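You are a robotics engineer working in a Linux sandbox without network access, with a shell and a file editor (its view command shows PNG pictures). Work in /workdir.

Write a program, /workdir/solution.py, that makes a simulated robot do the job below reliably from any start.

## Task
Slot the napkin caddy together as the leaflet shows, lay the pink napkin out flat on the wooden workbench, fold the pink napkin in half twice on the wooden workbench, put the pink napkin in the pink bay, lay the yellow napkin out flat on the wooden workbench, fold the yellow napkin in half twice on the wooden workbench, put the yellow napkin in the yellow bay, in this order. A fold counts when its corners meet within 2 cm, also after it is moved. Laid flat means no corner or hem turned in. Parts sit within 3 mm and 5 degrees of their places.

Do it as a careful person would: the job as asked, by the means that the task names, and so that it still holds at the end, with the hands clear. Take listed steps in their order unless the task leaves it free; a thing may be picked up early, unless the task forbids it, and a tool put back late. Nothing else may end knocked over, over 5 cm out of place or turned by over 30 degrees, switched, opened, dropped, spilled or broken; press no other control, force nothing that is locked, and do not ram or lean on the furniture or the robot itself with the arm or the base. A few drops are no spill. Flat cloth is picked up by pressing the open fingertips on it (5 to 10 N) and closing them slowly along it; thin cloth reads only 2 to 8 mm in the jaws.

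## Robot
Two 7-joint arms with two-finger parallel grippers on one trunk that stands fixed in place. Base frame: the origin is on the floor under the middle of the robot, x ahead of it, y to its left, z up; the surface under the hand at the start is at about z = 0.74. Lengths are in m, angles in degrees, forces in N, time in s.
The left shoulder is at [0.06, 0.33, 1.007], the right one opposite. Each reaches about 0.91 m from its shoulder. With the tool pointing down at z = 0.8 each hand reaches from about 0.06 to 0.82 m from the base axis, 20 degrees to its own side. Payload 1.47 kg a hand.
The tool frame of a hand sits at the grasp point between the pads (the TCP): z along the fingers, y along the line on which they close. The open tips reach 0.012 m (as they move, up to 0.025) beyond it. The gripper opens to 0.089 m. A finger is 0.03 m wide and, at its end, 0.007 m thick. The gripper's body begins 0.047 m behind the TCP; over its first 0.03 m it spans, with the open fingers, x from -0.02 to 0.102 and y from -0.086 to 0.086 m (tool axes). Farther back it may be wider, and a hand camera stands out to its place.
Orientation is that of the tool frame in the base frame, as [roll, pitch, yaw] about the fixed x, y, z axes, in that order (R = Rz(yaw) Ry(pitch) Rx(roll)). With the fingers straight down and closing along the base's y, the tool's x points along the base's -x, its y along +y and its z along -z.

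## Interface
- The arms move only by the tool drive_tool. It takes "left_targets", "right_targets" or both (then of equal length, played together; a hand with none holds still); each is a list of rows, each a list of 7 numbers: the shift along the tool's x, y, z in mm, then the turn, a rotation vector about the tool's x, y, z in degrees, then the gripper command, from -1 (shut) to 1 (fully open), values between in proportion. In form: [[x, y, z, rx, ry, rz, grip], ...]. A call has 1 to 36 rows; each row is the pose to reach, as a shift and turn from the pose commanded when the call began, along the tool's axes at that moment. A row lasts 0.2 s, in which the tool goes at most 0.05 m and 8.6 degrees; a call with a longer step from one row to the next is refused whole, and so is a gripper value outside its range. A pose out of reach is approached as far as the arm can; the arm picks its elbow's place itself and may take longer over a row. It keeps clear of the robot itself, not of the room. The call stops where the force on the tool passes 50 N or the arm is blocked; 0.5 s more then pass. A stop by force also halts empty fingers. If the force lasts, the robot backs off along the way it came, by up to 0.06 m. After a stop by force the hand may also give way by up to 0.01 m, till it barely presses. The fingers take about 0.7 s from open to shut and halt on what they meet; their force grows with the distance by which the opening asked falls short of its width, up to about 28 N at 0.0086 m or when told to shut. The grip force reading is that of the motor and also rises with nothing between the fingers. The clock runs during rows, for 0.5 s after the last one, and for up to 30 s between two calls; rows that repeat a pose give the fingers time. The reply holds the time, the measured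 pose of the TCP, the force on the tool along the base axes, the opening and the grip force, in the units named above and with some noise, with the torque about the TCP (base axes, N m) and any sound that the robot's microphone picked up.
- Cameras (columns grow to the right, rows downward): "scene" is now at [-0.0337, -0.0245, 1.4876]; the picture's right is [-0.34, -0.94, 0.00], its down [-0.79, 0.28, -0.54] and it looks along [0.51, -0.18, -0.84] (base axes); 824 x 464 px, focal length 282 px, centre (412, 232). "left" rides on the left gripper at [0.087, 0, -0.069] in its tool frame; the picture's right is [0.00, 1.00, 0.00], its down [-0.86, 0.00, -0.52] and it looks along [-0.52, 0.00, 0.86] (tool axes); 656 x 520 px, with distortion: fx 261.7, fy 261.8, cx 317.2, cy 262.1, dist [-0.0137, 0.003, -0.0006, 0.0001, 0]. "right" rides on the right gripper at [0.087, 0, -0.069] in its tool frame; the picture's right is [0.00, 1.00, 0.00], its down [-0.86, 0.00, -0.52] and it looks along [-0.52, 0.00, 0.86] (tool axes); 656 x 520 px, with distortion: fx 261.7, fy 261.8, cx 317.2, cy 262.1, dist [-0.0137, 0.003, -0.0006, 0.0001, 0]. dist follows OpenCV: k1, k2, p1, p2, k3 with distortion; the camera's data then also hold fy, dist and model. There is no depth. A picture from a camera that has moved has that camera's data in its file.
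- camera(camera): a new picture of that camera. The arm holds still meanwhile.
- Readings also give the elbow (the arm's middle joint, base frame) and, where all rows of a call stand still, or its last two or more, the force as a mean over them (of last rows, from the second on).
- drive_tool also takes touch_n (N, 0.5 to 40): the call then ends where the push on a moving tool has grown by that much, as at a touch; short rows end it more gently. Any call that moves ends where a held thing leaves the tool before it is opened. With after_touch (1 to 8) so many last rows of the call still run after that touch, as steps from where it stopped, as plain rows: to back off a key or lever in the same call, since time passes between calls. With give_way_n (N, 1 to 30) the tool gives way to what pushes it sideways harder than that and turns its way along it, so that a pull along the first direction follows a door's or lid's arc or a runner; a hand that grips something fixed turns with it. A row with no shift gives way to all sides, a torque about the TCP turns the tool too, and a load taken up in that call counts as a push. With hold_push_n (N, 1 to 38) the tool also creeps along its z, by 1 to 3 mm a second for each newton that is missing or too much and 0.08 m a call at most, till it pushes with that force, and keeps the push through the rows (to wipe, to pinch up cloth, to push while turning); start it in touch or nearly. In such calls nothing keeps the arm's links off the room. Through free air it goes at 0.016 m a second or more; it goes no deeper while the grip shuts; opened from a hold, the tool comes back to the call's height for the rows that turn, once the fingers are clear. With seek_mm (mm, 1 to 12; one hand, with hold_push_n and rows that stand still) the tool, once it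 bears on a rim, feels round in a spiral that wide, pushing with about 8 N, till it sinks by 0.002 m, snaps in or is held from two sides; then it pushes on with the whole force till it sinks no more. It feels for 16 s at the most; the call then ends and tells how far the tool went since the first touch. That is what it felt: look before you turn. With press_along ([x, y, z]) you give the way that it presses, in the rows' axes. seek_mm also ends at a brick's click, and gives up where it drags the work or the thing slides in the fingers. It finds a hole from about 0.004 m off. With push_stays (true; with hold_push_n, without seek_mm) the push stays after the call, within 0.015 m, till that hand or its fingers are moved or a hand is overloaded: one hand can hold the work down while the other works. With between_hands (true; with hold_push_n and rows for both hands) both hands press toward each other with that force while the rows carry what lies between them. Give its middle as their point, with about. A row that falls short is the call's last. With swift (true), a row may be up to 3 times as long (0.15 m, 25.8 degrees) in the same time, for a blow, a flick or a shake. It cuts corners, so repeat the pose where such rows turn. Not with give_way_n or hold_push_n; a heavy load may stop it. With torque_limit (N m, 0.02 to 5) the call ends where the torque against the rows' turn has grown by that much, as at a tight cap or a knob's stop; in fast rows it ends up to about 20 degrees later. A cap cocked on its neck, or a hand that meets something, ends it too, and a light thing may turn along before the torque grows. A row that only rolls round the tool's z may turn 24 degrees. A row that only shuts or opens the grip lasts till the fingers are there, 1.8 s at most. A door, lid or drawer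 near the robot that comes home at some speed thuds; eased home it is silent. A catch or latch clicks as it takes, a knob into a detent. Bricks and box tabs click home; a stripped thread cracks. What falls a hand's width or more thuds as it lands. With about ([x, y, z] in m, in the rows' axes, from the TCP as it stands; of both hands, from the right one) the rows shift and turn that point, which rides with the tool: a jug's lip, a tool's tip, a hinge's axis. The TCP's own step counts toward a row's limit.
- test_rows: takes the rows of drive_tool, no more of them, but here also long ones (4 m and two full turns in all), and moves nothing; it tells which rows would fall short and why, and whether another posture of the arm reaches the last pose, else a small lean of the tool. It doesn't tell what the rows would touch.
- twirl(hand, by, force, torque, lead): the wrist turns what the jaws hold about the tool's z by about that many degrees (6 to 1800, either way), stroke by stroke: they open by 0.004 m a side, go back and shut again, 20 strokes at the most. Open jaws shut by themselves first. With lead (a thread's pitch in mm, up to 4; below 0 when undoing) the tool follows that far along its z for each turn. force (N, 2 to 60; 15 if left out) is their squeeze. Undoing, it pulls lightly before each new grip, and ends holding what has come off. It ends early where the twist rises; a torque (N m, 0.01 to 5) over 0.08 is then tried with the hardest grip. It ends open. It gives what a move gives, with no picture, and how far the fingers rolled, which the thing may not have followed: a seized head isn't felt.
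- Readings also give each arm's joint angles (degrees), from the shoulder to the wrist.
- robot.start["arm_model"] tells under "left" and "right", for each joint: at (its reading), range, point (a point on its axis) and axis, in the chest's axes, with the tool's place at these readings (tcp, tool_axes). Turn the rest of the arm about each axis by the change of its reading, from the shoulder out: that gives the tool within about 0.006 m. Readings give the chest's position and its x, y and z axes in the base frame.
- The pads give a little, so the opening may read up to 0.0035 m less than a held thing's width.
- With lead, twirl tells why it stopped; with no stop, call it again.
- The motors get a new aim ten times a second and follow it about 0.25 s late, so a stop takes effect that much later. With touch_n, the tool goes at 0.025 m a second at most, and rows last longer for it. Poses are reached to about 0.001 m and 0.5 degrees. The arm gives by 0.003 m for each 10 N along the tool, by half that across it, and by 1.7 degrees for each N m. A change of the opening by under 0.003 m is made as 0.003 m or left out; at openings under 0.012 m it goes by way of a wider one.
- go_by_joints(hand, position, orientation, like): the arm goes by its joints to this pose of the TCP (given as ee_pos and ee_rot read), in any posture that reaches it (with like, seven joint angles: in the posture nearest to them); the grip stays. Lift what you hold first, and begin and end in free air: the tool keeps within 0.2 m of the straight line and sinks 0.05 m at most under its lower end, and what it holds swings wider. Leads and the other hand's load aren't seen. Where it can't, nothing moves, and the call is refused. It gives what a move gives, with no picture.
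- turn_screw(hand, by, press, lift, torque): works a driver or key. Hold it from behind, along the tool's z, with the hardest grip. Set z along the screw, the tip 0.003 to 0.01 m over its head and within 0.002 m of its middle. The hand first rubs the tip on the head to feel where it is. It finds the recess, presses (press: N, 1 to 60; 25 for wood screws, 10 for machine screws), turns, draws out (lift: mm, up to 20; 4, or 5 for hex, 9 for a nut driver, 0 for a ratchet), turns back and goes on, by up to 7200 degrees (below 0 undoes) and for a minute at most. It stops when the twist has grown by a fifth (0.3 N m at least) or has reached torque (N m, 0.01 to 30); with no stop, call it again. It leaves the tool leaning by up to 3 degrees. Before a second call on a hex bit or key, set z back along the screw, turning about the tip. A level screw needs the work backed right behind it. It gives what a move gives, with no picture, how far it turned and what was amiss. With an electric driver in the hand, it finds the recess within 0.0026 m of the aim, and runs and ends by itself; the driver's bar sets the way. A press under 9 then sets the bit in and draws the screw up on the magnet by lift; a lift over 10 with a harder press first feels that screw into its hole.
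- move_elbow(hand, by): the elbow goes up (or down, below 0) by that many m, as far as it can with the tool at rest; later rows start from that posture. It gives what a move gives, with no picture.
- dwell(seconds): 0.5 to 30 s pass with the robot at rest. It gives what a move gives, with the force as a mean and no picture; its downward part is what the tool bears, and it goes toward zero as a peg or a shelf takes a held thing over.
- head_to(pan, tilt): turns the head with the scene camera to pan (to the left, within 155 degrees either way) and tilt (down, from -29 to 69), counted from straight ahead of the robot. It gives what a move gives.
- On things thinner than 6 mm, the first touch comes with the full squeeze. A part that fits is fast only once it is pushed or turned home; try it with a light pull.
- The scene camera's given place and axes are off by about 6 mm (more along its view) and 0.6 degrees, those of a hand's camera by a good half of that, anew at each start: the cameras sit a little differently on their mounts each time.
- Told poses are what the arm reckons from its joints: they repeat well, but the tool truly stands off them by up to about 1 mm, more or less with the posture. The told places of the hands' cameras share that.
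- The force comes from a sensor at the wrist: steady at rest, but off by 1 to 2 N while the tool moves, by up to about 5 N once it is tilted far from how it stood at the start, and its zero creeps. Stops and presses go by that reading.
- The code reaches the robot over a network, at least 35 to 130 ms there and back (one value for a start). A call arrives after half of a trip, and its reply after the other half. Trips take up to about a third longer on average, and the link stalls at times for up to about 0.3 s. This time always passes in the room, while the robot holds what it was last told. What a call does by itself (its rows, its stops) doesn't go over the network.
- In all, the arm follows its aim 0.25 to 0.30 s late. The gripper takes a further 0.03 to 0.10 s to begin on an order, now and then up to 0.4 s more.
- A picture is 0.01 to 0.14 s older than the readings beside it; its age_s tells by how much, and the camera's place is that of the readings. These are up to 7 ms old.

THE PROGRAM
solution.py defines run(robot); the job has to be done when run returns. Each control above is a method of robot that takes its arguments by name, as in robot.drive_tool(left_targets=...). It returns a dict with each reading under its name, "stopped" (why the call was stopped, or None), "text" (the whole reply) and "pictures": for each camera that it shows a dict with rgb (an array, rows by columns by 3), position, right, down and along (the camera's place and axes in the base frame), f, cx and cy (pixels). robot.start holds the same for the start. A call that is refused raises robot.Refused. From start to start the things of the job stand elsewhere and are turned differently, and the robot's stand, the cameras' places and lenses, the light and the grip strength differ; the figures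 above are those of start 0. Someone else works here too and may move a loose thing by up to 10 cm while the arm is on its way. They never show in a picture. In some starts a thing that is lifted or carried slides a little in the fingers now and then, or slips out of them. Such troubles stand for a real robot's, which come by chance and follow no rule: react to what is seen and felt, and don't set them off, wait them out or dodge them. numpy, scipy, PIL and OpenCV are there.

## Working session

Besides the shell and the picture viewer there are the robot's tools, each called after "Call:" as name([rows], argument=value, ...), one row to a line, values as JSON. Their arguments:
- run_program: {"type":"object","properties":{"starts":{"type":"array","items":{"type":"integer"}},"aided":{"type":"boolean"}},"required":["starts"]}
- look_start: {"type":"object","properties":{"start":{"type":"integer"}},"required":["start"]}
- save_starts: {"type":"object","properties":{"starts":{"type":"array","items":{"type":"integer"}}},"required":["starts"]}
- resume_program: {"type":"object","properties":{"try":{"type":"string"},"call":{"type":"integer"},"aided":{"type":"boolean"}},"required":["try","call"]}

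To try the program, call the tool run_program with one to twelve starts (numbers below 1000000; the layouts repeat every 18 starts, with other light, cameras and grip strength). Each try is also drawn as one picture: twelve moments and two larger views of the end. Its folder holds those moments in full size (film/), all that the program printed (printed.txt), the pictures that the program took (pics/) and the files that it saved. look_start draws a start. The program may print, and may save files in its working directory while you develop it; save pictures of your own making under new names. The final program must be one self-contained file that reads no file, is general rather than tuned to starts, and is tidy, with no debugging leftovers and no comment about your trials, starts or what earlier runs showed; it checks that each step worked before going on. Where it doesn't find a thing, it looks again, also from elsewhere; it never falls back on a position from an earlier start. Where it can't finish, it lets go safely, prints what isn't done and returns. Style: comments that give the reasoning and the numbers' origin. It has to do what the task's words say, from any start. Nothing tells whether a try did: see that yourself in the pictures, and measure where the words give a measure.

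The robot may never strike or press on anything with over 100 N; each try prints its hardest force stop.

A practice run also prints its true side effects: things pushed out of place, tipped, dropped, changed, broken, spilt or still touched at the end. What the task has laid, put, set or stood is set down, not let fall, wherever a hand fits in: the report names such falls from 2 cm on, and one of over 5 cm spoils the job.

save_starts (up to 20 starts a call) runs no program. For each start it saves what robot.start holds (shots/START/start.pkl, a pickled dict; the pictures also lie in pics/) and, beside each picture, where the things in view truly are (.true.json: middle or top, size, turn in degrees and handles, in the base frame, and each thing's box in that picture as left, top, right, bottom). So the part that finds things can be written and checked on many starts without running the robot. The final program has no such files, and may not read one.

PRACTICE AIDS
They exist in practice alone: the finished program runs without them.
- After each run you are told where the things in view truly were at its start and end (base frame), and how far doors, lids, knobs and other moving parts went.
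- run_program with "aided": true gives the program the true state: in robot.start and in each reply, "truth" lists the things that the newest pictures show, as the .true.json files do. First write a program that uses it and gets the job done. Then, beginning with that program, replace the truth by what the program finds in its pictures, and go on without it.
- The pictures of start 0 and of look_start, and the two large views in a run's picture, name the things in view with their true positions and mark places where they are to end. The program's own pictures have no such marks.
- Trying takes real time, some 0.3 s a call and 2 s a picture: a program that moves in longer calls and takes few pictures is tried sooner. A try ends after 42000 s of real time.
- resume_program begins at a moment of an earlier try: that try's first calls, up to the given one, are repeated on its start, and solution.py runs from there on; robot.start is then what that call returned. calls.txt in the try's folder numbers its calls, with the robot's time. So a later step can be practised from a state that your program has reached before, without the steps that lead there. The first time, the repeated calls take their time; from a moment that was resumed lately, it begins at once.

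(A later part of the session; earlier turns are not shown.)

```bash
cd /workdir; cat dev/xc.py dev/exp45.py dev/dbg.py dev/build.sh dev/b9.sh; cat dev/exp8.py dev/exp4.py; cat dev/lib.py
```

```text
def C(colour='pink'):
    return np.array(TR(colour + ' napkin')['own_corners'])
def side(w, hand, xy, yaw, dist=0.04, pitch=-28, tag=''):
    q = pose(np.asarray(xy[:2]) - dist * direction(yaw), 0.787, wound(hand, xy, yaw), pitch, 0, FULL_GAP)
    w.travel({hand: q}); v = w.view(hand); u = v.project([xy[0], xy[1], 0.748])
    im = cv2.resize(cv2.getRectSubPix(v.rgb, (200, 110), tuple(map(float, u)))[::-1, ::-1, ::-1], None, fx=3, fy=3, interpolation=cv2.INTER_CUBIC)
    cv2.putText(im, tag, (4, 20), 0, 0.6, (255, 0, 0), 2); cv2.imwrite('s%03d.png' % DBG['n'], im); state(DBG['colour'], tag)
def grab(w, hand, place, out, gap=0.03, inside=None, shut=0.0, force=6):
    inside = gap - 0.002 if inside is None else inside
    place = np.asarray(place[:2]); out = np.asarray(out, float); start = place - (inside - gap / 2) * out
    w.travel({hand: pose(start, 0.80, wound(hand, place, heading(out) + 90, 180), 0, 0, gap)})
    w.go(hand, pose(z=PRESSED_Z + 0.002), step=0.02)
    gaps = [gap, gap, *np.linspace(gap, 0.013, 3)[1:], shut, shut]
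    w.move({hand: [pose(start - (gap - g) / 2 * out, gap=g) for g in gaps]}, hold_push_n=force)
    log('PINCH', w.opening(hand), w.reading[hand + '_grasp_force'])
def above(w, hand='left', xy=None, h=0.3, tag=''):
    xy = C(DBG['colour'])[:, :2].mean(0) if xy is None else xy
    w.travel({hand: look_pose(hand, xy, h, wound(hand, xy, 180))}); w.view(hand); state(DBG['colour'], tag)
def iron(w, hand, place, out, inside=0.04, gap=0.07, force=3):
    yaw = wound(hand, place, heading(out) + 90, 180); start = np.asarray(place[:2]) - inside * out
    w.travel({hand: pose(start, 0.80, yaw, 0, 0, 0.013)})
    w.go(hand, pose(z=PRESSED_Z + 0.002), step=0.02)
    gaps = [0.013, 0.013, *np.linspace(0.013, gap, 7)[1:]]
    w.move({hand: [pose(start + (g - 0.013) / 2 * out, gap=g) for g in gaps]}, hold_push_n=force)
    w.go(hand, pose(z=0.86))
def tips(g): return np.interp(g,(0,0.02,0.04,0.06,0.089),(0.0247,0.0257,0.0242,0.0214,0.0122))
def ridge_pinch(w, spots, gap=0.03, force=6, layers=1, lean=0):
    w.park(*(h for h in HANDS if h not in spots))
    if len(spots) == 2:
        m = np.mean([p for p, y in spots.values()], 0)
        w.travel({h: pose(m + 0.13 * unit(p - m), 0.85, y, lean, 0, gap) for h, (p, y) in spots.items()})
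    w.travel({h: pose(p, 0.80, y, lean, 0, gap) for h, (p, y) in spots.items()})
    z = PRESSED_Z + 0.002 * layers - 0.025
    w.move({h: [pose(z=z + tips(gap))] for h in spots}, step=0.02)
    gaps = [gap, gap, *np.linspace(gap, 0.013, int(gap / 0.01 + 0.5))[1:], 0, 0]
    w.move({h: [pose(z=z + tips(max(g, 0.02) if g < gap else g), gap=g) for g in gaps] for h in spots}, **({'hold_push_n': force} if force else {}))
    log('PINCH', [w.opening(h) for h in spots])

def twist(w, hand, at, yaw, by, to, force=4):
    w.park(other(hand)); w.travel({hand: pose(at, 0.80, yaw, 0, 0, FULL_GAP)})
    w.go(hand, pose(z=BENCH + 0.004 + tips(FULL_GAP) + 0.001), step=0.02)
    w.go(hand, pose(), pose(), pose(), pose(to, yaw=yaw + by), hold_push_n=force, turn=6)
    w.go(hand, pose(z=0.86))
def fold2(w, edge, gap=0.06, width=0.112, force=6, off=0.0, endz=0.778, slack=0.002, roll=0):
    c = C()[:, :2]; far = c[c[:, 0].argsort()[2:]].mean(0); near = c[c[:, 0].argsort()[:2]].mean(0)
    turn = heading(far - near); mid = (far + near) / 2 - 0.063 * direction(turn + 90) + [off, 0]
    yaws = {'left': 270, 'right': -270}; s = abreast(mid, 0.8, width, yaws, turn)
    ridge_pinch(w, {h: (s[h][:2], s[h][3]) for h in HANDS}, gap=gap, layers=2, lean=-2, force=force); peek(w, 'left')
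    width = np.linalg.norm(w.at('left')[:2] - w.at('right')[:2]) - slack
    def path(*ps, turn=0, **k): w.move({h: [abreast(np.array([x, mid[1]]), z, width, yaws, turn)[h] + [0, 0, 0, 0, -2, 0, 0] for x, z in ps] for h in HANDS}, **k)
    path((mid[0], 0.90), turn=turn, step=0.025)
    path(*[(edge - 0.035, 0.90)] * 5, (edge - 0.035, 0.82), (edge - 0.035, 0.82), (edge + 0.02, 0.80), (edge + 0.07, max(endz, 0.787)), (edge + 0.15, endz), step=0.025); peek(w, 'left')
    if roll:
        w.move({h: [pose(w.aim[h][:2] + [0.025 * np.sin(np.radians(roll)), 0], endz - 0.025 * (1 - np.cos(np.radians(roll))), roll=roll * sg)] for h, sg in zip(HANDS, (1, -1))}, turn=4); log('PINCH axes', tool_axes(w.aim['left'])[:, 2], tool_axes(w.aim['right'])[:, 2]); peek(w, 'left')
    let_go(w, HANDS); w.move({h: [abreast(np.array([edge + 0.15, mid[1]]), 0.93, 0.26, yaws)[h]] for h in HANDS}); w.park('right'); above(w, tag='FOLD2')
    return np.array([edge + 0.15, mid[1]])
def relay(w, edge, base, dy=0.0, gap=0.045, back=0.004):
    # base: where the jaws were at release
    inner = base - [back, -dy]
    w.travel({'left': pose(inner + [gap / 2, 0], 0.80, 270, 0, 0, gap)})
    z = BENCH + 0.006
    w.go('left', pose(z=z + tips(gap) + 0.002), step=0.02)
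    gaps = [gap, gap, *np.linspace(gap, 0.013, 4)[1:], 0, 0]
    w.move({'left': [pose(inner + [g / 2, 0], gap=g) for g in gaps]}, hold_push_n=5); log('PINCH', w.opening('left')); peek(w, 'left')
    w.go('left', pose(z=0.90), step=0.025); peek(w, 'scene')
    w.go('left', *[pose((x, inner[1]), z) for x, z in ((edge - 0.03, 0.9), (edge - 0.03, 0.83), (edge + 0.02, 0.80), (edge + 0.07, 0.787), (edge + 0.14, 0.778))], step=0.025)
    let_go(w, ['left']); above(w, tag='MOVED')
def tip_pose(xyz, yaw, roll, gap, pitch=0):
    q = pose(xyz, xyz[2], yaw, pitch, roll, gap); q[:3] -= 0.025 * tool_axes(q)[:, 2]; return q
def strip_frame(way):
    # middle, unit along (toward way), unit toward tube; from the truth
    c = C()[:, :2]; o = (c @ way).argsort(); a = c[o[2:]].mean(0); b = c[o[:2]].mean(0); along = unit(a - b)
    n = np.array([along[1], -along[0]]); n *= np.sign((np.array(TR('pink napkin')['centre'][:2]) - a) @ n)
    return (a + b) / 2 + 0.063 * n, along, n, a, b
def fold2c(w, ye, tilt=70, end=-25, high=0.05, drop=0.012, across=0.0, short=0.003):
    mid, along, n, a, b = strip_frame([0, 1]); yaw = 90 + heading(along)
    depth = a[1] - ye - 0.004; log('PINCH depth', depth); g = a + (0.063 + across) * n - depth * along; t = b + (0.063 + across) * n + depth * along
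    up = np.array([*(-np.cos(np.radians(tilt)) * along), np.sin(np.radians(tilt))]); out = np.array([*along, 0]); G = np.array([*g, 0.741])
    def low(p, gap): return tip_pose(p + gap / 2 * up, yaw, -tilt, gap)
    back = low(G + 0.05 * out - [0, 0, 0.03], 0.06)
    w.travel({'left': pose(back, 0.9, *back[3:])}); w.go('left', back); w.go('left', low(G - [0, 0, 0.03], 0.06), low(G, 0.06), step=0.015); peek(w, 'left')
    w.go('left', *[low(G, gp) for gp in (0.045, 0.03, 0.014, 0, 0)]); log('PINCH', w.opening('left')); peek(w, 'left')
    R = np.linalg.norm(t - g) / 2; m = (g + t) / 2
    P = [(10, 1, 0.05), (30, 0.97, 0.15), (55, 0.93, 0.3), (90, 0.85, 0.55), (120, 0.85, 0.8), (145, 0.9, 1), (160, 0.93, 1)]
    w.go('left', *[tip_pose([*(m + R * k * np.cos(np.radians(an)) * along), 0.742 + R * k * np.sin(np.radians(an))], yaw, -(tilt + r * (end - tilt)), 0) for an, k, r in P], step=0.02, turn=6); peek(w, 'left')
    w.go('left', tip_pose([*(t + short * along), 0.744 + drop], yaw, -end, 0), step=0.01); peek(w, 'left')
    q = w.aim['left'].copy(); ax = tool_axes(q); y = ax[:, 1] * np.sign(ax[2, 1])
    rows = []
    for gp in (0.014, 0.03):
        r = q.copy(); r[6] = gp; r[2] += gp / 2 * y[2]; rows.append(r)
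    r = r.copy(); r[:2] -= 0.02 * along; r[2] += 0.005; rows.append(r); r = r.copy(); r[:2] -= 0.02 * along; r[2] += 0.08; rows.append(r)
    w.go('left', *rows, step=0.01); above(w, tag='FOLD2')
ARC = [(10, 1), (30, 0.97), (55, 0.93), (90, 0.85), (120, 0.85), (145, 0.9), (160, 0.93)]
def flat_frame():
    c = np.array(TR('pink napkin')['own_corners'])[:, :2]; o = c[:, 0].argsort(); near = c[o[:2]]; far = c[o[2:]]
    near = near[near[:, 1].argsort()[::-1]]; far = far[far[:, 1].argsort()[::-1]]
    along = unit(near[0] - near[1]); out = np.array([along[1], -along[0]])
    return near, far, along, out
def iron2(w, spots, out, inside=0.04, gap=0.07, force=3):
    starts = {h: np.asarray(p) - inside * out for h, (p, y) in spots.items()}
    w.park(*(h for h in HANDS if h not in spots))
    w.travel({h: pose(starts[h], 0.80, spots[h][1], 0, 0, 0.013) for h in spots})
    w.move({h: [pose(z=PRESSED_Z + 0.002)] for h in spots}, step=0.02)
    gaps = [0.013, 0.013, *np.linspace(0.013, gap, 7)[1:]]
    w.move({h: [pose(starts[h] + (g - 0.013) / 2 * out, gap=g) for g in gaps] for h in spots}, hold_push_n=force)
    w.move({h: [pose(z=0.83)] for h in spots})
def fold1v(w, tipz=0.0035, drop=0.010, short=0.002, end=0):
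    near, far, along, out = flat_frame(); S = 0.2555; cell = S / 20; turn = heading(along) - 90
    yaws = {'left': 270 + turn, 'right': -270 + turn}; sg = {'left': 1, 'right': -1}
    mid = {h: near[i] - sg[h] * 0.02 * along + S / 2 * out for i, h in enumerate(HANDS)}; R = S / 2 - cell
    w.travel({h: pose(mid[h] + (R + 0.003) * out, 0.80, yaws[h], 0, 0, 0.03) for h in HANDS})
    w.move({h: [pose(z=BENCH + tipz + 0.0255)] * 2 for h in HANDS}, step=0.02); peek(w, 'left')
    w.move({h: [pose(mid[h] + R * out, gap=0)] for h in HANDS}); log('PINCH', [w.opening(h) for h in HANDS]); peek(w, 'left')
    w.move({h: [tip_pose([*(mid[h] + R * k * np.cos(np.radians(a)) * out), 0.742 + R * k * np.sin(np.radians(a))], yaws[h], sg[h] * end * a / 160, 0) for a, k in ARC]
            + [tip_pose([*(mid[h] - (R - short) * out), 0.742 + drop], yaws[h], sg[h] * end, 0)] for h in HANDS}, step=0.02); peek(w, 'left')
    w.still({h: [0.04] for h in HANDS}); w.move({h: [pose(z=0.86)] for h in HANDS}); w.park('right'); above(w, tag='FOLD1')
def carry(w, hand, place, out, gap=0.05, force=6):
    grab(w, hand, place, out, gap=gap, force=force); peek(w, hand)
    w.go(hand, pose(w.aim[hand][:2] - 0.02 * out, 0.81), pose(w.aim[hand][:2] - 0.06 * out, 0.86), pose(z=0.92), step=0.025); peek(w, 'scene')
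def scoop(w, hand, at, out, yaw, tilt, deep=0.021, gap=0.07):
    # at: point 4 mm off the bench's edge; out: away from the bench
    O = np.array([*out, 0.0]); G = np.array([*at, 0.741]); up = -np.cos(np.radians(tilt)) * O + [0, 0, np.sin(np.radians(tilt))]
    roll = tilt * np.sign(direction(yaw - 90) @ -O[:2])
    def low(p, g):
        q = pose(p, p[2], yaw, 0, roll, g); q[:3] += g / 2 * up - tips(g) * tool_axes(q)[:, 2]; return q
    back = low(G + 0.02 * O - [0, 0, deep], gap)
    w.travel({hand: pose(back, 0.88, *back[3:])}); w.go(hand, back, step=0.03); w.go(hand, low(G - [0, 0, deep], gap), step=0.01); peek(w, hand)
    w.go(hand, low(G + [0, 0, 0.003], gap), step=0.008); peek(w, hand)
    w.go(hand, *[low(G + [0, 0, 0.003], g) for g in (0.055, 0.04, 0.027, 0.014, 0, 0)]); log('PINCH', w.opening(hand)); peek(w, hand)
    return roll
V=1
def face(w, g, tilt=70):
    yaw=180; along=np.array([0,1.]); up = np.array([*(-np.cos(np.radians(tilt)) * along), np.sin(np.radians(tilt))]); out = np.array([*along, 0]); G = np.array([*g, 0.741])
    def low(p, gap): return tip_pose(p + gap / 2 * up, yaw, -tilt, gap)
    back = low(G + 0.05 * out - [0, 0, 0.03], 0.06)
    w.travel({'left': pose(back, 0.9, *back[3:])}); w.go('left', back); w.go('left', low(G - [0, 0, 0.03], 0.06), low(G, 0.06), step=0.015); peek(w, 'left')
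    w.go('left', *[low(G, gp) for gp in (0.045, 0.03, 0.014, 0, 0)]); log('PINCH', w.opening('left')); peek(w, 'left')
def run(robot):
    robot=Spy(robot); w=Worker(robot); DBG['colour']='pink'; w.parked={'right'}; w.caddy=Frame.level((0.523,-0.24),0.748,0); edge=0.3; ye=0.459
    over,crimp,a={1:(0.015,20,0.02),2:(0.02,20,0.02)}[V]
    w.go('left',pose(z=0.9,pitch=0)); c=C()[:,:2].mean(0); mid=c+[0.062,0.062]
    twist(w,'left',mid,270,-90,[edge+0.12,ye+over-0.062]); above(w,tag='SLID'); c=C()[:,:2].mean(0); d=c[1]-ye-0.004; log('PINCH depth',d)
    g=np.array([c[0]+a,ye+0.004]); face(w,g)
    w.go('left',*[tip_pose([g[0],g[1]-dy,z],180,r,0) for dy,z,r in ((0.01,0.752,-50),(0.025,0.752,0),(0.025,0.752,crimp))],step=0.02); peek(w,'left')
    w.go('left',*[tip_pose([g[0],g[1]-dy,z],180,r,0) for dy,z,r in ((0.05,0.81,0),(0.08,0.88,0))],step=0.025); peek(w,'scene')
    K=np.array([0.42,0.05,0.99]); u=np.array([0,.7071,-.7071]); v=np.array([0,-.7071,-.7071])
    w.go('left',tip_pose(K+a*u+d*v,270,0,0,-45),step=0.03); peek(w,'scene')
    R=lambda e,gap: tip_pose(K+e*u+0.058*v,-270,0,gap,-45)
    w.travel({'right':R(-0.05,0.07)}); peek(w,'right'); w.go('right',R(0.018,0.07),step=0.02); peek(w,'right'); peek(w,'left'); peek(w,'scene')
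    w.still({'right':[0,0]}); log('PINCH',w.opening('right')); w.still({'left':[0.04]}); q=w.aim['left'].copy(); q[:3]-=0.06*v; w.go('left',q); peek(w,'scene')
    w.go('right',tip_pose([0.44,-0.06,0.95],-270,0,0),step=0.025); w.park('left'); peek(w,'scene')
    w.go('right',tip_pose([0.445,-0.06,0.9],0,0,0),step=0.025); peek(w,'right')
    w.go('right',*[tip_pose([0.445,yy,z],0,r,0) for yy,z,r in ((-0.11,0.85,0),(-0.17,0.815,-10),(-0.23,0.785,-20),(-0.285,0.762,-20))],step=0.025); peek(w,'right')
    w.go('right',pose(gap=0.014),pose(gap=0.028),pose(z=0.86),step=0.02); above(w,'right',tag='MOVED')

# ---- development only ----
import pickle, time, json
np.set_printoptions(precision=4, suppress=True, linewidth=200)
_LOG = open('log.txt', 'a')
_T0 = time.time()
DBG = {'n': 0, 'truth': None, 'sim': 0, 'calls': 0, 'all': {}}
def log(*a):
    print('[%5.0f %6.1f c%d]' % (time.time() - _T0, DBG['sim'], DBG['calls']), *a, file=_LOG); _LOG.flush()
def TR(name):
    return (TRS(name) or [None])[0]
def TRS(name):
    return DBG['all'].get(name, [])
def _note(tr):
    DBG['truth'] = tr
    for n in {t['name'] for t in tr or []}: DBG['all'][n] = [t for t in tr if t['name'] == n]
class Spy:
    def __init__(s, r):
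        s._r = r; s.start = r.start; s.Refused = r.Refused; _note(r.start.get('truth')); s.last = r.start
    def __getattr__(s, name):
        f = getattr(s._r, name)
        def g(**kw):
            out = f(**kw); DBG['calls'] += 1
            if 'truth' in out: _note(out['truth'])
            if 'time_s' in out: DBG['sim'] = out['time_s']; s.last = out
            if name == 'camera':
                DBG['n'] += 1
                p = dict(out['pictures'][kw['camera']]); rgb = p.pop('rgb')
                nm = 'v%03d' % DBG['n']
                cv2.imwrite(nm + '.png', rgb[:, :, ::-1])
                pickle.dump({'cam': p, 'name': kw['camera'], 'truth': out.get('truth'), 'state': {k: v for k, v in s.last.items() if k not in ('pictures', 'truth', 'text')}}, open(nm + '.pkl', 'wb'))
                log('   pic', nm, kw['camera'])
            elif name in ('drive_tool', 'go_by_joints'):
                hs = [h for h in HANDS if h + '_targets' in kw or kw.get('hand') == h]
                log('  ', {k: v for k, v in kw.items() if 'targets' not in k} or '', *['%s%s%s F%s o%.4f j7=%.0f' % (h[0], out[h + '_ee_pos'], out[h + '_ee_rot'], out.get(h + '_mean force', out[h + '_contact_force']), out[h + '_opening'], out[h + '_joint angles'][6]) for h in hs], out['stopped'] or '', *[l for l in out['text'].split('\n') if ':' not in l or 'sound' in l or 'short' in l])
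            return out
        return g
def state(colour, tag=''):
    T = TR(colour + ' napkin'); fresh = any(t['name'] == colour + ' napkin' for t in DBG['truth'] or [])
    if T:
        c = np.array(T['own_corners']); d = [int(1000 * np.linalg.norm(c[i] - c[j])) for i, j in ((0, 1), (1, 2), (2, 3), (3, 0), (0, 2), (1, 3))]
        log('STATE', tag, 'open', T['lies_open'], 'top', T['top_z'], 'd', d, c.tolist(), '' if fresh else 'STALE')
def peek(worker, cam):
    worker.view(cam); state(DBG['colour'], 'peek')
#!/bin/sh
# build.sh files... : concatenates dev parts into solution.py
cd /workdir/dev && cat "$@" > ../solution.py && python3 -m py_compile ../solution.py && rm -rf ../__pycache__
#!/bin/sh
cd /workdir; [ -n "$1" ] && sed -i "s/^V=.*/V=$1/" dev/exp9.py
dev/build.sh p1_core.py p2_camera.py p3_hands.py p4_shapes.py p5_assembly.py p6_outline.py p7_cloth.py dbg.py xc.py exp9.py
def run(robot):
    robot=Spy(robot); w=Worker(robot); chance=np.random.default_rng(int(robot.start['pictures']['scene']['f']*1000)); DBG['colour']=colour='pink'
    PAR.update(lays=7,rel=chance.choice([0.778,0.79]),arch=chance.choice([0.06,0.085]),drop=chance.choice([0.012,0.022]),at=chance.choice([0.35,0.5])); log('PAR',PAR)
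    try:
        calibrate_cameras(w); space=make_space(w,colour)
        c=lay_flat(w,colour,space,chance); first_fold(w,c)
        o=see_napkin(w,colour,0.3); flat_corners(o); second_fold(w,o.rectangle()[0])
        o=see_napkin(w,colour,0.3); flat_corners(o)
    except Failed as e: print('FAILED',e)
def run(robot):
    robot=Spy(robot); w=Worker(robot)
    try: calibrate_cameras(w); assemble(w)
    except Failed as e: print('FAILED',e)
    w.park(*HANDS); w.view('scene')
__name__='x'; exec(open('/workdir/dev/t1.py').read()); log=lambda *a:None; state=peek=log
import os
for p in ('p5_assembly','p6_outline','p7_flatten','p8_fold'):
    if os.path.exists(f'/workdir/dev/{p}.py'): exec(open(f'/workdir/dev/{p}.py').read())
class W: pass
def mounts(run):
    l=[x for x in open(run+'/log.txt') if ' CAL ' in x][-1]; a=re.findall(r'array\(\[([^\]]*)\]',l)
    return {h:np.array([float(v) for v in x.split(',')]) for h,x in zip(HANDS,a)}
def cview(run,n,m=None):
    d=load(f'{run}/v{n:03d}.png'); m=m or mounts(run); d['view']=View(d['pic'],d['name'],m.get(d['name'],np.zeros(6))); return d
LEFT=[.308,.408,.558,.558,.408,.408,.408,.458,.458,.458,.458,.408,.258,.508,.458,.408,.458,.458]
X0=[.25,.25,.25,.3,.25,.25,.25,.25,.2,.2,.2,.2,.2,.25,.3,.25,.2,.2]
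```

```bash
cd /workdir; cat dev/p5_assembly.py
```

```text
BENCH_MIDDLE, BENCH_HALF = (0.55, -0.2), np.array([0.4, 0.8])      # all that the arms can work on
LOOKOUTS = [("right", (0.5, -0.3)), ("left", (0.5, 0.1)), ("right", (0.45, -0.65))]
OVER_PARTS = 0.89           # fingertips reach 0.025 lower, and the tallest part stands up to 0.848


def nearer_hand(xy):
    return min(HANDS, key=lambda h: np.linalg.norm(SHOULDER[h] - xy[:2]))


def places_to_try(worker, shape, last=None):
    """Where a thing may be: where it last was, else as the head sees it, else as the hands see it from high up."""
    if last is not None:
        yield last
    worker.park(*HANDS)
    yield search(worker.view("scene"), shape, BENCH_MIDDLE, BENCH_HALF, 0.005)[0]
    for hand, xy in LOOKOUTS:
        found, score = search(worker.look(hand, xy, 0.42, wound(hand, xy, 180)), shape, xy, np.array([0.35, 0.5]))
        if score > 0.5:
            yield found


def from_above(worker, frame, height, hand=None):
    """A picture of a thing with its length across the picture, where the lens sees farthest."""
    hand = hand or nearer_hand(frame.xy)
    return worker.look(hand, frame.xy, height, wound(hand, frame.xy, frame.yaw + 90, 180))


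def base_in(view, guess):
    """The base as this picture shows it, or None. It is searched for anew if it isn't at the guess."""
    for attempt in range(2):
        frame, points = fit(view, BASE, guess)
        # Of 316 edge points, a hand with a part in it still leaves over 130 in view, on both bays.
        if len(points) > 110 and min((points[:, 0] > 0).sum(), (points[:, 0] < 0).sum()) > 25:
            return frame
        if attempt == 0:
            guess, _ = search(view, BASE, guess.xy, 0.32)
    return None


def find_caddy(worker, hand=None):
    for guess in places_to_try(worker, BASE, worker.caddy):
        view = from_above(worker, guess, 0.3, hand)
        found = base_in(view, guess)
        if found is not None:
            worker.caddy = found
            return view
    raise Failed("the caddy's base was not found")


def calibrate_cameras(worker):
    """Each hand looks at the base from several sides and heights, also off its middle, or a turn of the
    camera could not be told from a turn of the base. If it is moved meanwhile, the pictures disagree."""
    plan = {"left": ((-0.12, 0.1, 90, 0.32), (0.12, 0.15, 90, 0.32), (0, 0, 90, 0.18), (0, 0.05, 15, 0.3), (0, 0.15, 185, 0.28)),
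            "right": ((0.12, 0, -90, 0.3), (-0.12, 0, -90, 0.3), (0, 0, -90, 0.18), (0, -0.12, -180, 0.28), (0, 0, -270, 0.28))}
    for _ in range(3):
        find_caddy(worker)
        views = [worker.look(hand, worker.caddy.xy + [x, y], height, yaw) for hand in HANDS for x, y, yaw, height in plan[hand]]
        base, mounts, strain = calibrate(views, worker.caddy)
        log('CAL', base.origin, base.yaw, mounts, strain)
        if strain < 1.5:
            worker.mounts.update(mounts)
            worker.caddy = Frame.level(base.xy, BASE_Z, base.yaw)
            return
    raise Failed("the hand cameras could not be calibrated")


def find_side(worker):
    """A side that stands beside the base, with its grooves toward its frame's +y."""
    for guess in places_to_try(worker, SIDE, worker.last_seen.get(SIDE)):
        view = from_above(worker, guess, 0.28)
        guess, _ = search(view, SIDE, guess.xy, 0.3, 0.003)
        frame, points = max((fit(view, SIDE, guess.nudged([0, 0, 0, 0, 0, turn])) for turn in (0, 180)), key=lambda f: len(f[1]))
        log('side', frame.origin, frame.yaw, len(points))
        if len(points) > 0.65 * len(SIDE.edges) and abs(worker.caddy.into(frame.origin)[1]) > SIDE_Y + 0.01:
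            worker.last_seen[SIDE] = frame
            return frame
    raise Failed("a side was not found")


def board_in(view, shape, guess, reach):
    """A board that stands in its tray near the guess, or None. Both faces of its top must show
    farther out than the cleats that hold it, which would else pass for a board."""
    frame, _ = fit(view, shape, guess, reaches=(reach, 0.005, 0.003))
    top = edge_hits(view, shape, frame, 0.003)[0]
    top = top[(top[:, 2] > 0) & (np.abs(top[:, 0]) > 0.04)]
    log(shape.name, frame.origin, frame.yaw, (top[:, 1] > 0).sum(), (top[:, 1] < 0).sum())
    return frame if min((top[:, 1] > 0).sum(), (top[:, 1] < 0).sum()) > 6 else None


def find_board(worker, shape):
    """The divider, or the nearer of the end boards that are left in the tray."""
    for guess in places_to_try(worker, DIVIDER, worker.last_seen.get(DIVIDER)):
        xy = guess.xy - [BOARD_PITCH, 0]
        hand = nearer_hand(xy)
        inward = 90 if hand == "left" else -90          # the camera leads, which saves reach
        view = worker.look(hand, xy, 0.34, inward)
        tray, score = search(view, BOARD_TRAY, xy, 0.25)
        log('tray', tray.origin, tray.yaw, score)
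        if score < 0.65:
            continue
        slots = [tray.nudged([1000 * BOARD_PITCH * k, 0, 0, 0, 0, 90]) for k in (-1, 0, 1)]
        worker.last_seen[DIVIDER] = slots[2]
        for slot in slots[2:] if shape is DIVIDER else slots[:2]:
            view = worker.look(hand, slot.xy, 0.27, inward + wrap(slot.yaw - 90, 180))
            frame = board_in(view, shape, slot, 0.018)
            if frame is not None:
                return frame
    raise Failed("the " + shape.name + " was not found")


def grip_pose(hand, shape, frame, flip, pitch, gap=0.0):
    """Over a part's middle, with the fingertips 20 mm down its faces."""
    return pose(frame.xy, frame.origin[2] + shape.height + 0.005, wound(hand, frame.xy, frame.yaw + flip), pitch, 0, gap)


def sighting_place(caddy, shape, target, camera_side):
    """Where a held part stands out against the base: a side over the bays, a board with the end
    that is under the camera over the pink one. Its underside then clears the sides by 13 mm."""
    if shape is SIDE:
        spot = caddy.out(caddy.into(target.origin) * [1, 0.6, 1])
    else:
        spot = caddy.out([-0.07, 0, 0]) - 0.06 * np.append(unit(camera_side[:2]), 0)
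    return Frame(spot + [0, 0, 0.045], target.axes)


def choose_grip(caddy, shape, source, targets):
    """The place, hand, way round and lean with which the arm reaches all it has to, as upright as may be."""
    options = []
    for target, hand, flip, pitch in itertools.product(targets, HANDS, (0, 180), (0, 10, 20, 30, 40, 50)):
        sighted = sighting_place(caddy, shape, target, -direction(target.yaw + flip))
        poses = [grip_pose(hand, shape, frame, flip, pitch) for frame in (source, sighted, target)]
        if all(reachable(hand, pose(q, z, *q[3:]), 0.04) for q in poses for z in (q[2], TRAVEL_Z)):
            winding = max(abs(q[3] - wrist_middle(hand, q)) for q in poses)
            spare = min(reach_left(hand, q) for q in poses)
            cost = pitch + np.abs(np.diff([q[3] for q in poses])).sum() / 4 + winding / 20 - 200 * min(spare, 0.05)
            options.append((cost, len(options), (target, hand, flip, pitch)))
    if not options:
        raise Failed("no hand reaches both the " + shape.name + " and its place")
    return min(options)[2]


class Carried:
    """A rigid part in a hand."""

    def __init__(self, worker, hand, shape, frame):
        self.worker, self.hand, self.shape = worker, hand, shape
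        self.seen_at(frame)

    def seen_at(self, frame):
        self.part, self.tool = frame, self.worker.tool(self.hand)

    def frame(self):
        return self.part.carried(self.tool, self.worker.tool(self.hand))

    def held(self):
        return abs(self.worker.opening(self.hand) - self.shape.thickness) < 0.003

    def pose_for(self, frame):
        """The hand's pose that brings the part to a frame."""
        tool = self.tool.carried(self.part, frame)
        yaw, pitch, roll = Rotation.from_matrix(tool.axes @ FINGERS_DOWN).as_euler("ZYX", degrees=True)
        return pose(tool.xy, tool.origin[2], wound(self.hand, tool.xy, yaw), pitch, -roll, 0)

    def bring(self, goal, height):
        self.worker.go(self.hand, pose(z=height), pose(goal, height, *goal[3:]), goal, goal, goal, step=0.03)
        return self.held()


def take_part(worker, hand, shape, frame, flip, pitch):
    """Looks once more from just above, then grips and lifts a little. Returns None if that fails."""
    worker.park(other(hand))
    grip = grip_pose(hand, shape, frame, flip, pitch, 0.03)
    worker.travel({hand: pose(grip, OVER_PARTS, *grip[3:])})
    view = worker.view(hand)
    if shape is SIDE:
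        frame, points = fit(view, SIDE, frame)
        frame = frame if len(points) > 90 else None
    else:
        frame = board_in(view, shape, frame, 0.008)
    if frame is None:
        return None
    grip = grip_pose(hand, shape, frame, flip, pitch, 0.03)
    worker.go(hand, pose(grip, OVER_PARTS, *grip[3:]))
    if not worker.go(hand, grip, step=0.01, touch_n=8):
        worker.still({hand: [0, 0]})
        part = Carried(worker, hand, shape, frame)
        if part.held():
            worker.shift(hand, [0, 0, 0.02], step=0.01)
        if part.held():
            return part
    worker.still({hand: [0.03]})
    worker.go(hand, pose(z=OVER_PARTS))
    return None


def sight(part, place):
    """Measures the held part and the base in one picture, so that the camera's own error drops out."""
    worker, hand, shape = part.worker, part.hand, part.shape
    model = SIDE if shape is SIDE else board_shape(shape.name, shape.height, "teal" if shape is DIVIDER else "wood on pink")
    for _ in range(4):
        target = place(worker.caddy)
        camera_side = tool_axes(part.pose_for(target))[:, 0]
        if not part.bring(part.pose_for(sighting_place(worker.caddy, shape, target, camera_side)), TRAVEL_Z):
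            return False
        view = worker.view(hand)
        base = base_in(view, worker.caddy)
        if base is None:
            worker.go(hand, pose(z=1.02), pose(), pose())
            worker.caddy = base_in(worker.view(hand), worker.caddy) or worker.caddy
            continue
        moved = np.linalg.norm(base.xy - worker.caddy.xy)
        log('base', (worker.caddy.into(base.origin) * 1000).round(2), base.yaw - worker.caddy.yaw)
        worker.caddy = base
        if moved < 0.015:
            # The pads fix a part across its thickness; along them it may have slid.
            doubt = (10, 1, 3, 0, 3, 0.5) if shape is SIDE else (10, 1, 0, 0, 0, 0.5)
            found, points = fit(view, model, part.frame(), doubt, (0.012 if shape is SIDE else 0.006, 0.003, 0.0012))
            log('held', (part.frame().into(found.origin) * 1000).round(2), Rotation.from_matrix(part.frame().axes.T @ found.axes).as_rotvec(degrees=True).round(2), len(points), (np.abs(points[:, 0]) > 0.087).sum())
            if len(points) > 30:
                part.seen_at(found)
            return True
    return False


def caught_ends(shape, off):
    """Which ends of a part land on the rim if it is off by (along, across, across at an end through a
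    turn). Grooves leave 0.5 mm each way; the dowels' round tips guide a hole in from a little farther."""
    ends = np.array([-1, 1])
    along, across = off[..., :1], np.abs(off[..., 1:2] + ends * off[..., 2:])
    return np.hypot(along, across) > 0.0008 if shape is SIDE else (ends * along > 0.0005) | (across > 0.0005)


def feel_in(part, seat):
    """Dips the part 2 mm into its joints, no more: on a rim it would tip in the pads. Force and torque tell
    which end is caught, that rules out guesses at the true seat, and the best one left is tried next."""
    worker, hand = part.worker, part.hand
    rim = DOWEL_HEIGHT if part.shape is SIDE else SIDE.height
    along, across, _ = turn_z(seat[3]).T
    to_pose = np.zeros((3, 7))
    to_pose[0, :3], to_pose[1, :3], to_pose[2, 3] = along, across, np.degrees(1 / BAY_X)
    guesses = np.random.default_rng(0).normal(0, [0.0009, 0.0008, 0.0005], (1500, 3))
    odds, aim = np.ones(len(guesses)), np.zeros(3)
    for _ in range(8):
        above = seat + aim @ to_pose + pose((0, 0), rim + 0.005, 0, 0, 0, 0)
        worker.go(hand, pose(z=max(above[2], worker.aim[hand][2])), pose(above, KEEP, *above[3:]), above, above, above, step=0.03)
        force, torque = worker.force(hand), worker.torque(hand)
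        for height in (0.002, 0, -0.0022):
            worker.go(hand, pose(z=seat[2] + rim + height), pose(), pose(), pose())
            push = (worker.force(hand) - force)[2]
            if push > 1.3:              # three times the noise of a reading at rest
                break
        else:
            return True
        lever = -(worker.torque(hand) - torque) @ across / push
        off = worker.at(hand) - seat
        off = np.array([off[:3] @ along, off[:3] @ across, np.radians(off[3]) * BAY_X])
        log('caught', (aim * 1000).round(2), (off * 1000).round(2), height, push, lever)
        odds *= np.where((caught_ends(part.shape, off - guesses) == [lever < 0.035, lever > -0.035]).all(1), 1, 0.05)
        aim = guesses[(~caught_ends(part.shape, guesses[:, None] - guesses).any(2) @ odds).argmax()]
    return False


def press_home(part, seat):
    """Down to the base and a firm push. True if the part got there, give or take a slide in the pads."""
    worker, hand = part.worker, part.hand
    worker.go(hand, pose(z=seat[2] - 0.004), step=0.004, touch_n=8)
    log('down', (worker.at(hand) - seat) * [1000, 1000, 1000, 1, 1, 1, 1])
    if worker.at(hand)[2] - seat[2] < 0.008:
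        worker.still({hand: [0] * 4}, hold_push_n=12, press_along=(tool_axes(seat).T @ [0, 0, -1]).tolist())
    return part.held() and worker.at(hand)[2] - seat[2] < 0.006


def put_back(part, source):
    """Stands a part where it came from, which also sets it straight for the next grip."""
    worker, hand, goal = part.worker, part.hand, part.pose_for(source)
    if part.held() and part.bring(pose(goal, goal[2] + 0.025, *goal[3:]), TRAVEL_Z):
        worker.go(hand, pose(z=goal[2] - 0.004), step=0.004, touch_n=8)
    worker.still({hand: [0.03]})
    worker.go(hand, pose(z=TRAVEL_Z))


def check_top(worker, hand, shape, place):
    """Presses on a part's top with the shut fingertips: that seats it and measures its height."""
    touching = BASE_Z + shape.height + TIP_REACH
    worker.go(hand, pose(z=touching + 0.02))
    upright = pose(place.xy, touching + 0.012, worker.aim[hand][3], 0, 0, 0.03)
    if not reachable(hand, upright):
        worker.park(hand)
        hand = other(hand)
        upright[3] = wound(hand, place.xy, place.yaw, 180)
    worker.travel({hand: upright})
    worker.still({hand: [0]})
    worker.go(hand, pose(z=touching - 0.008), step=0.004, touch_n=10)
    proud = worker.at(hand)[2] - touching
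    log('top', proud * 1000)
    worker.go(hand, pose(z=OVER_PARTS + 0.01))
    if abs(proud) > 0.003:
        raise Failed("the %s stands %.0f mm off its seat" % (shape.name, proud * 1000))


def fit_part(worker, shape, source, places):
    """Takes a part and seats it at one of the places (functions of the base's frame), which it returns."""
    targets = [place(worker.caddy) for place in places]
    target, hand, flip, pitch = choose_grip(worker.caddy, shape, source, targets)
    place = places[targets.index(target)]
    log('GRIP', shape.name, hand, flip, pitch)
    part = take_part(worker, hand, shape, source, flip, pitch)
    if part is None:
        return None
    source = part.part
    for _ in range(2):
        if not sight(part, place):
            break
        seat = part.pose_for(place(worker.caddy))
        if feel_in(part, seat) and press_home(part, seat):
            worker.still({hand: [0.03]})
            check_top(worker, hand, shape, place(worker.caddy))
            return place
    put_back(part, source)
    return None


def assemble(worker):
    """The leaflet's order: both sides with their grooves inward, both end boards, then the divider."""
    def at(x, y, yaw):
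        return lambda base: base.nudged([1000 * x, 1000 * y, 0, 0, 0, yaw])

    steps = ((SIDE, [(0, -SIDE_Y, [0]), (0, SIDE_Y, [180])]),
             (END_BOARD, [(END_X, 0, [90, -90]), (-END_X, 0, [90, -90])]),
             (DIVIDER, [(0, 0, [90, -90])]))
    for shape, spots in steps:
        failures = 0
        while spots:
            source = find_side(worker) if shape is SIDE else find_board(worker, shape)
            places = {at(x, y, yaw): (x, y, yaws) for x, y, yaws in spots for yaw in yaws}
            done = fit_part(worker, shape, source, list(places))
            if done:
                spots.remove(places[done])
            else:
                failures += 1
                if failures > 4:
                    raise Failed("the " + shape.name + " could not be fitted")
                find_caddy(worker)
```

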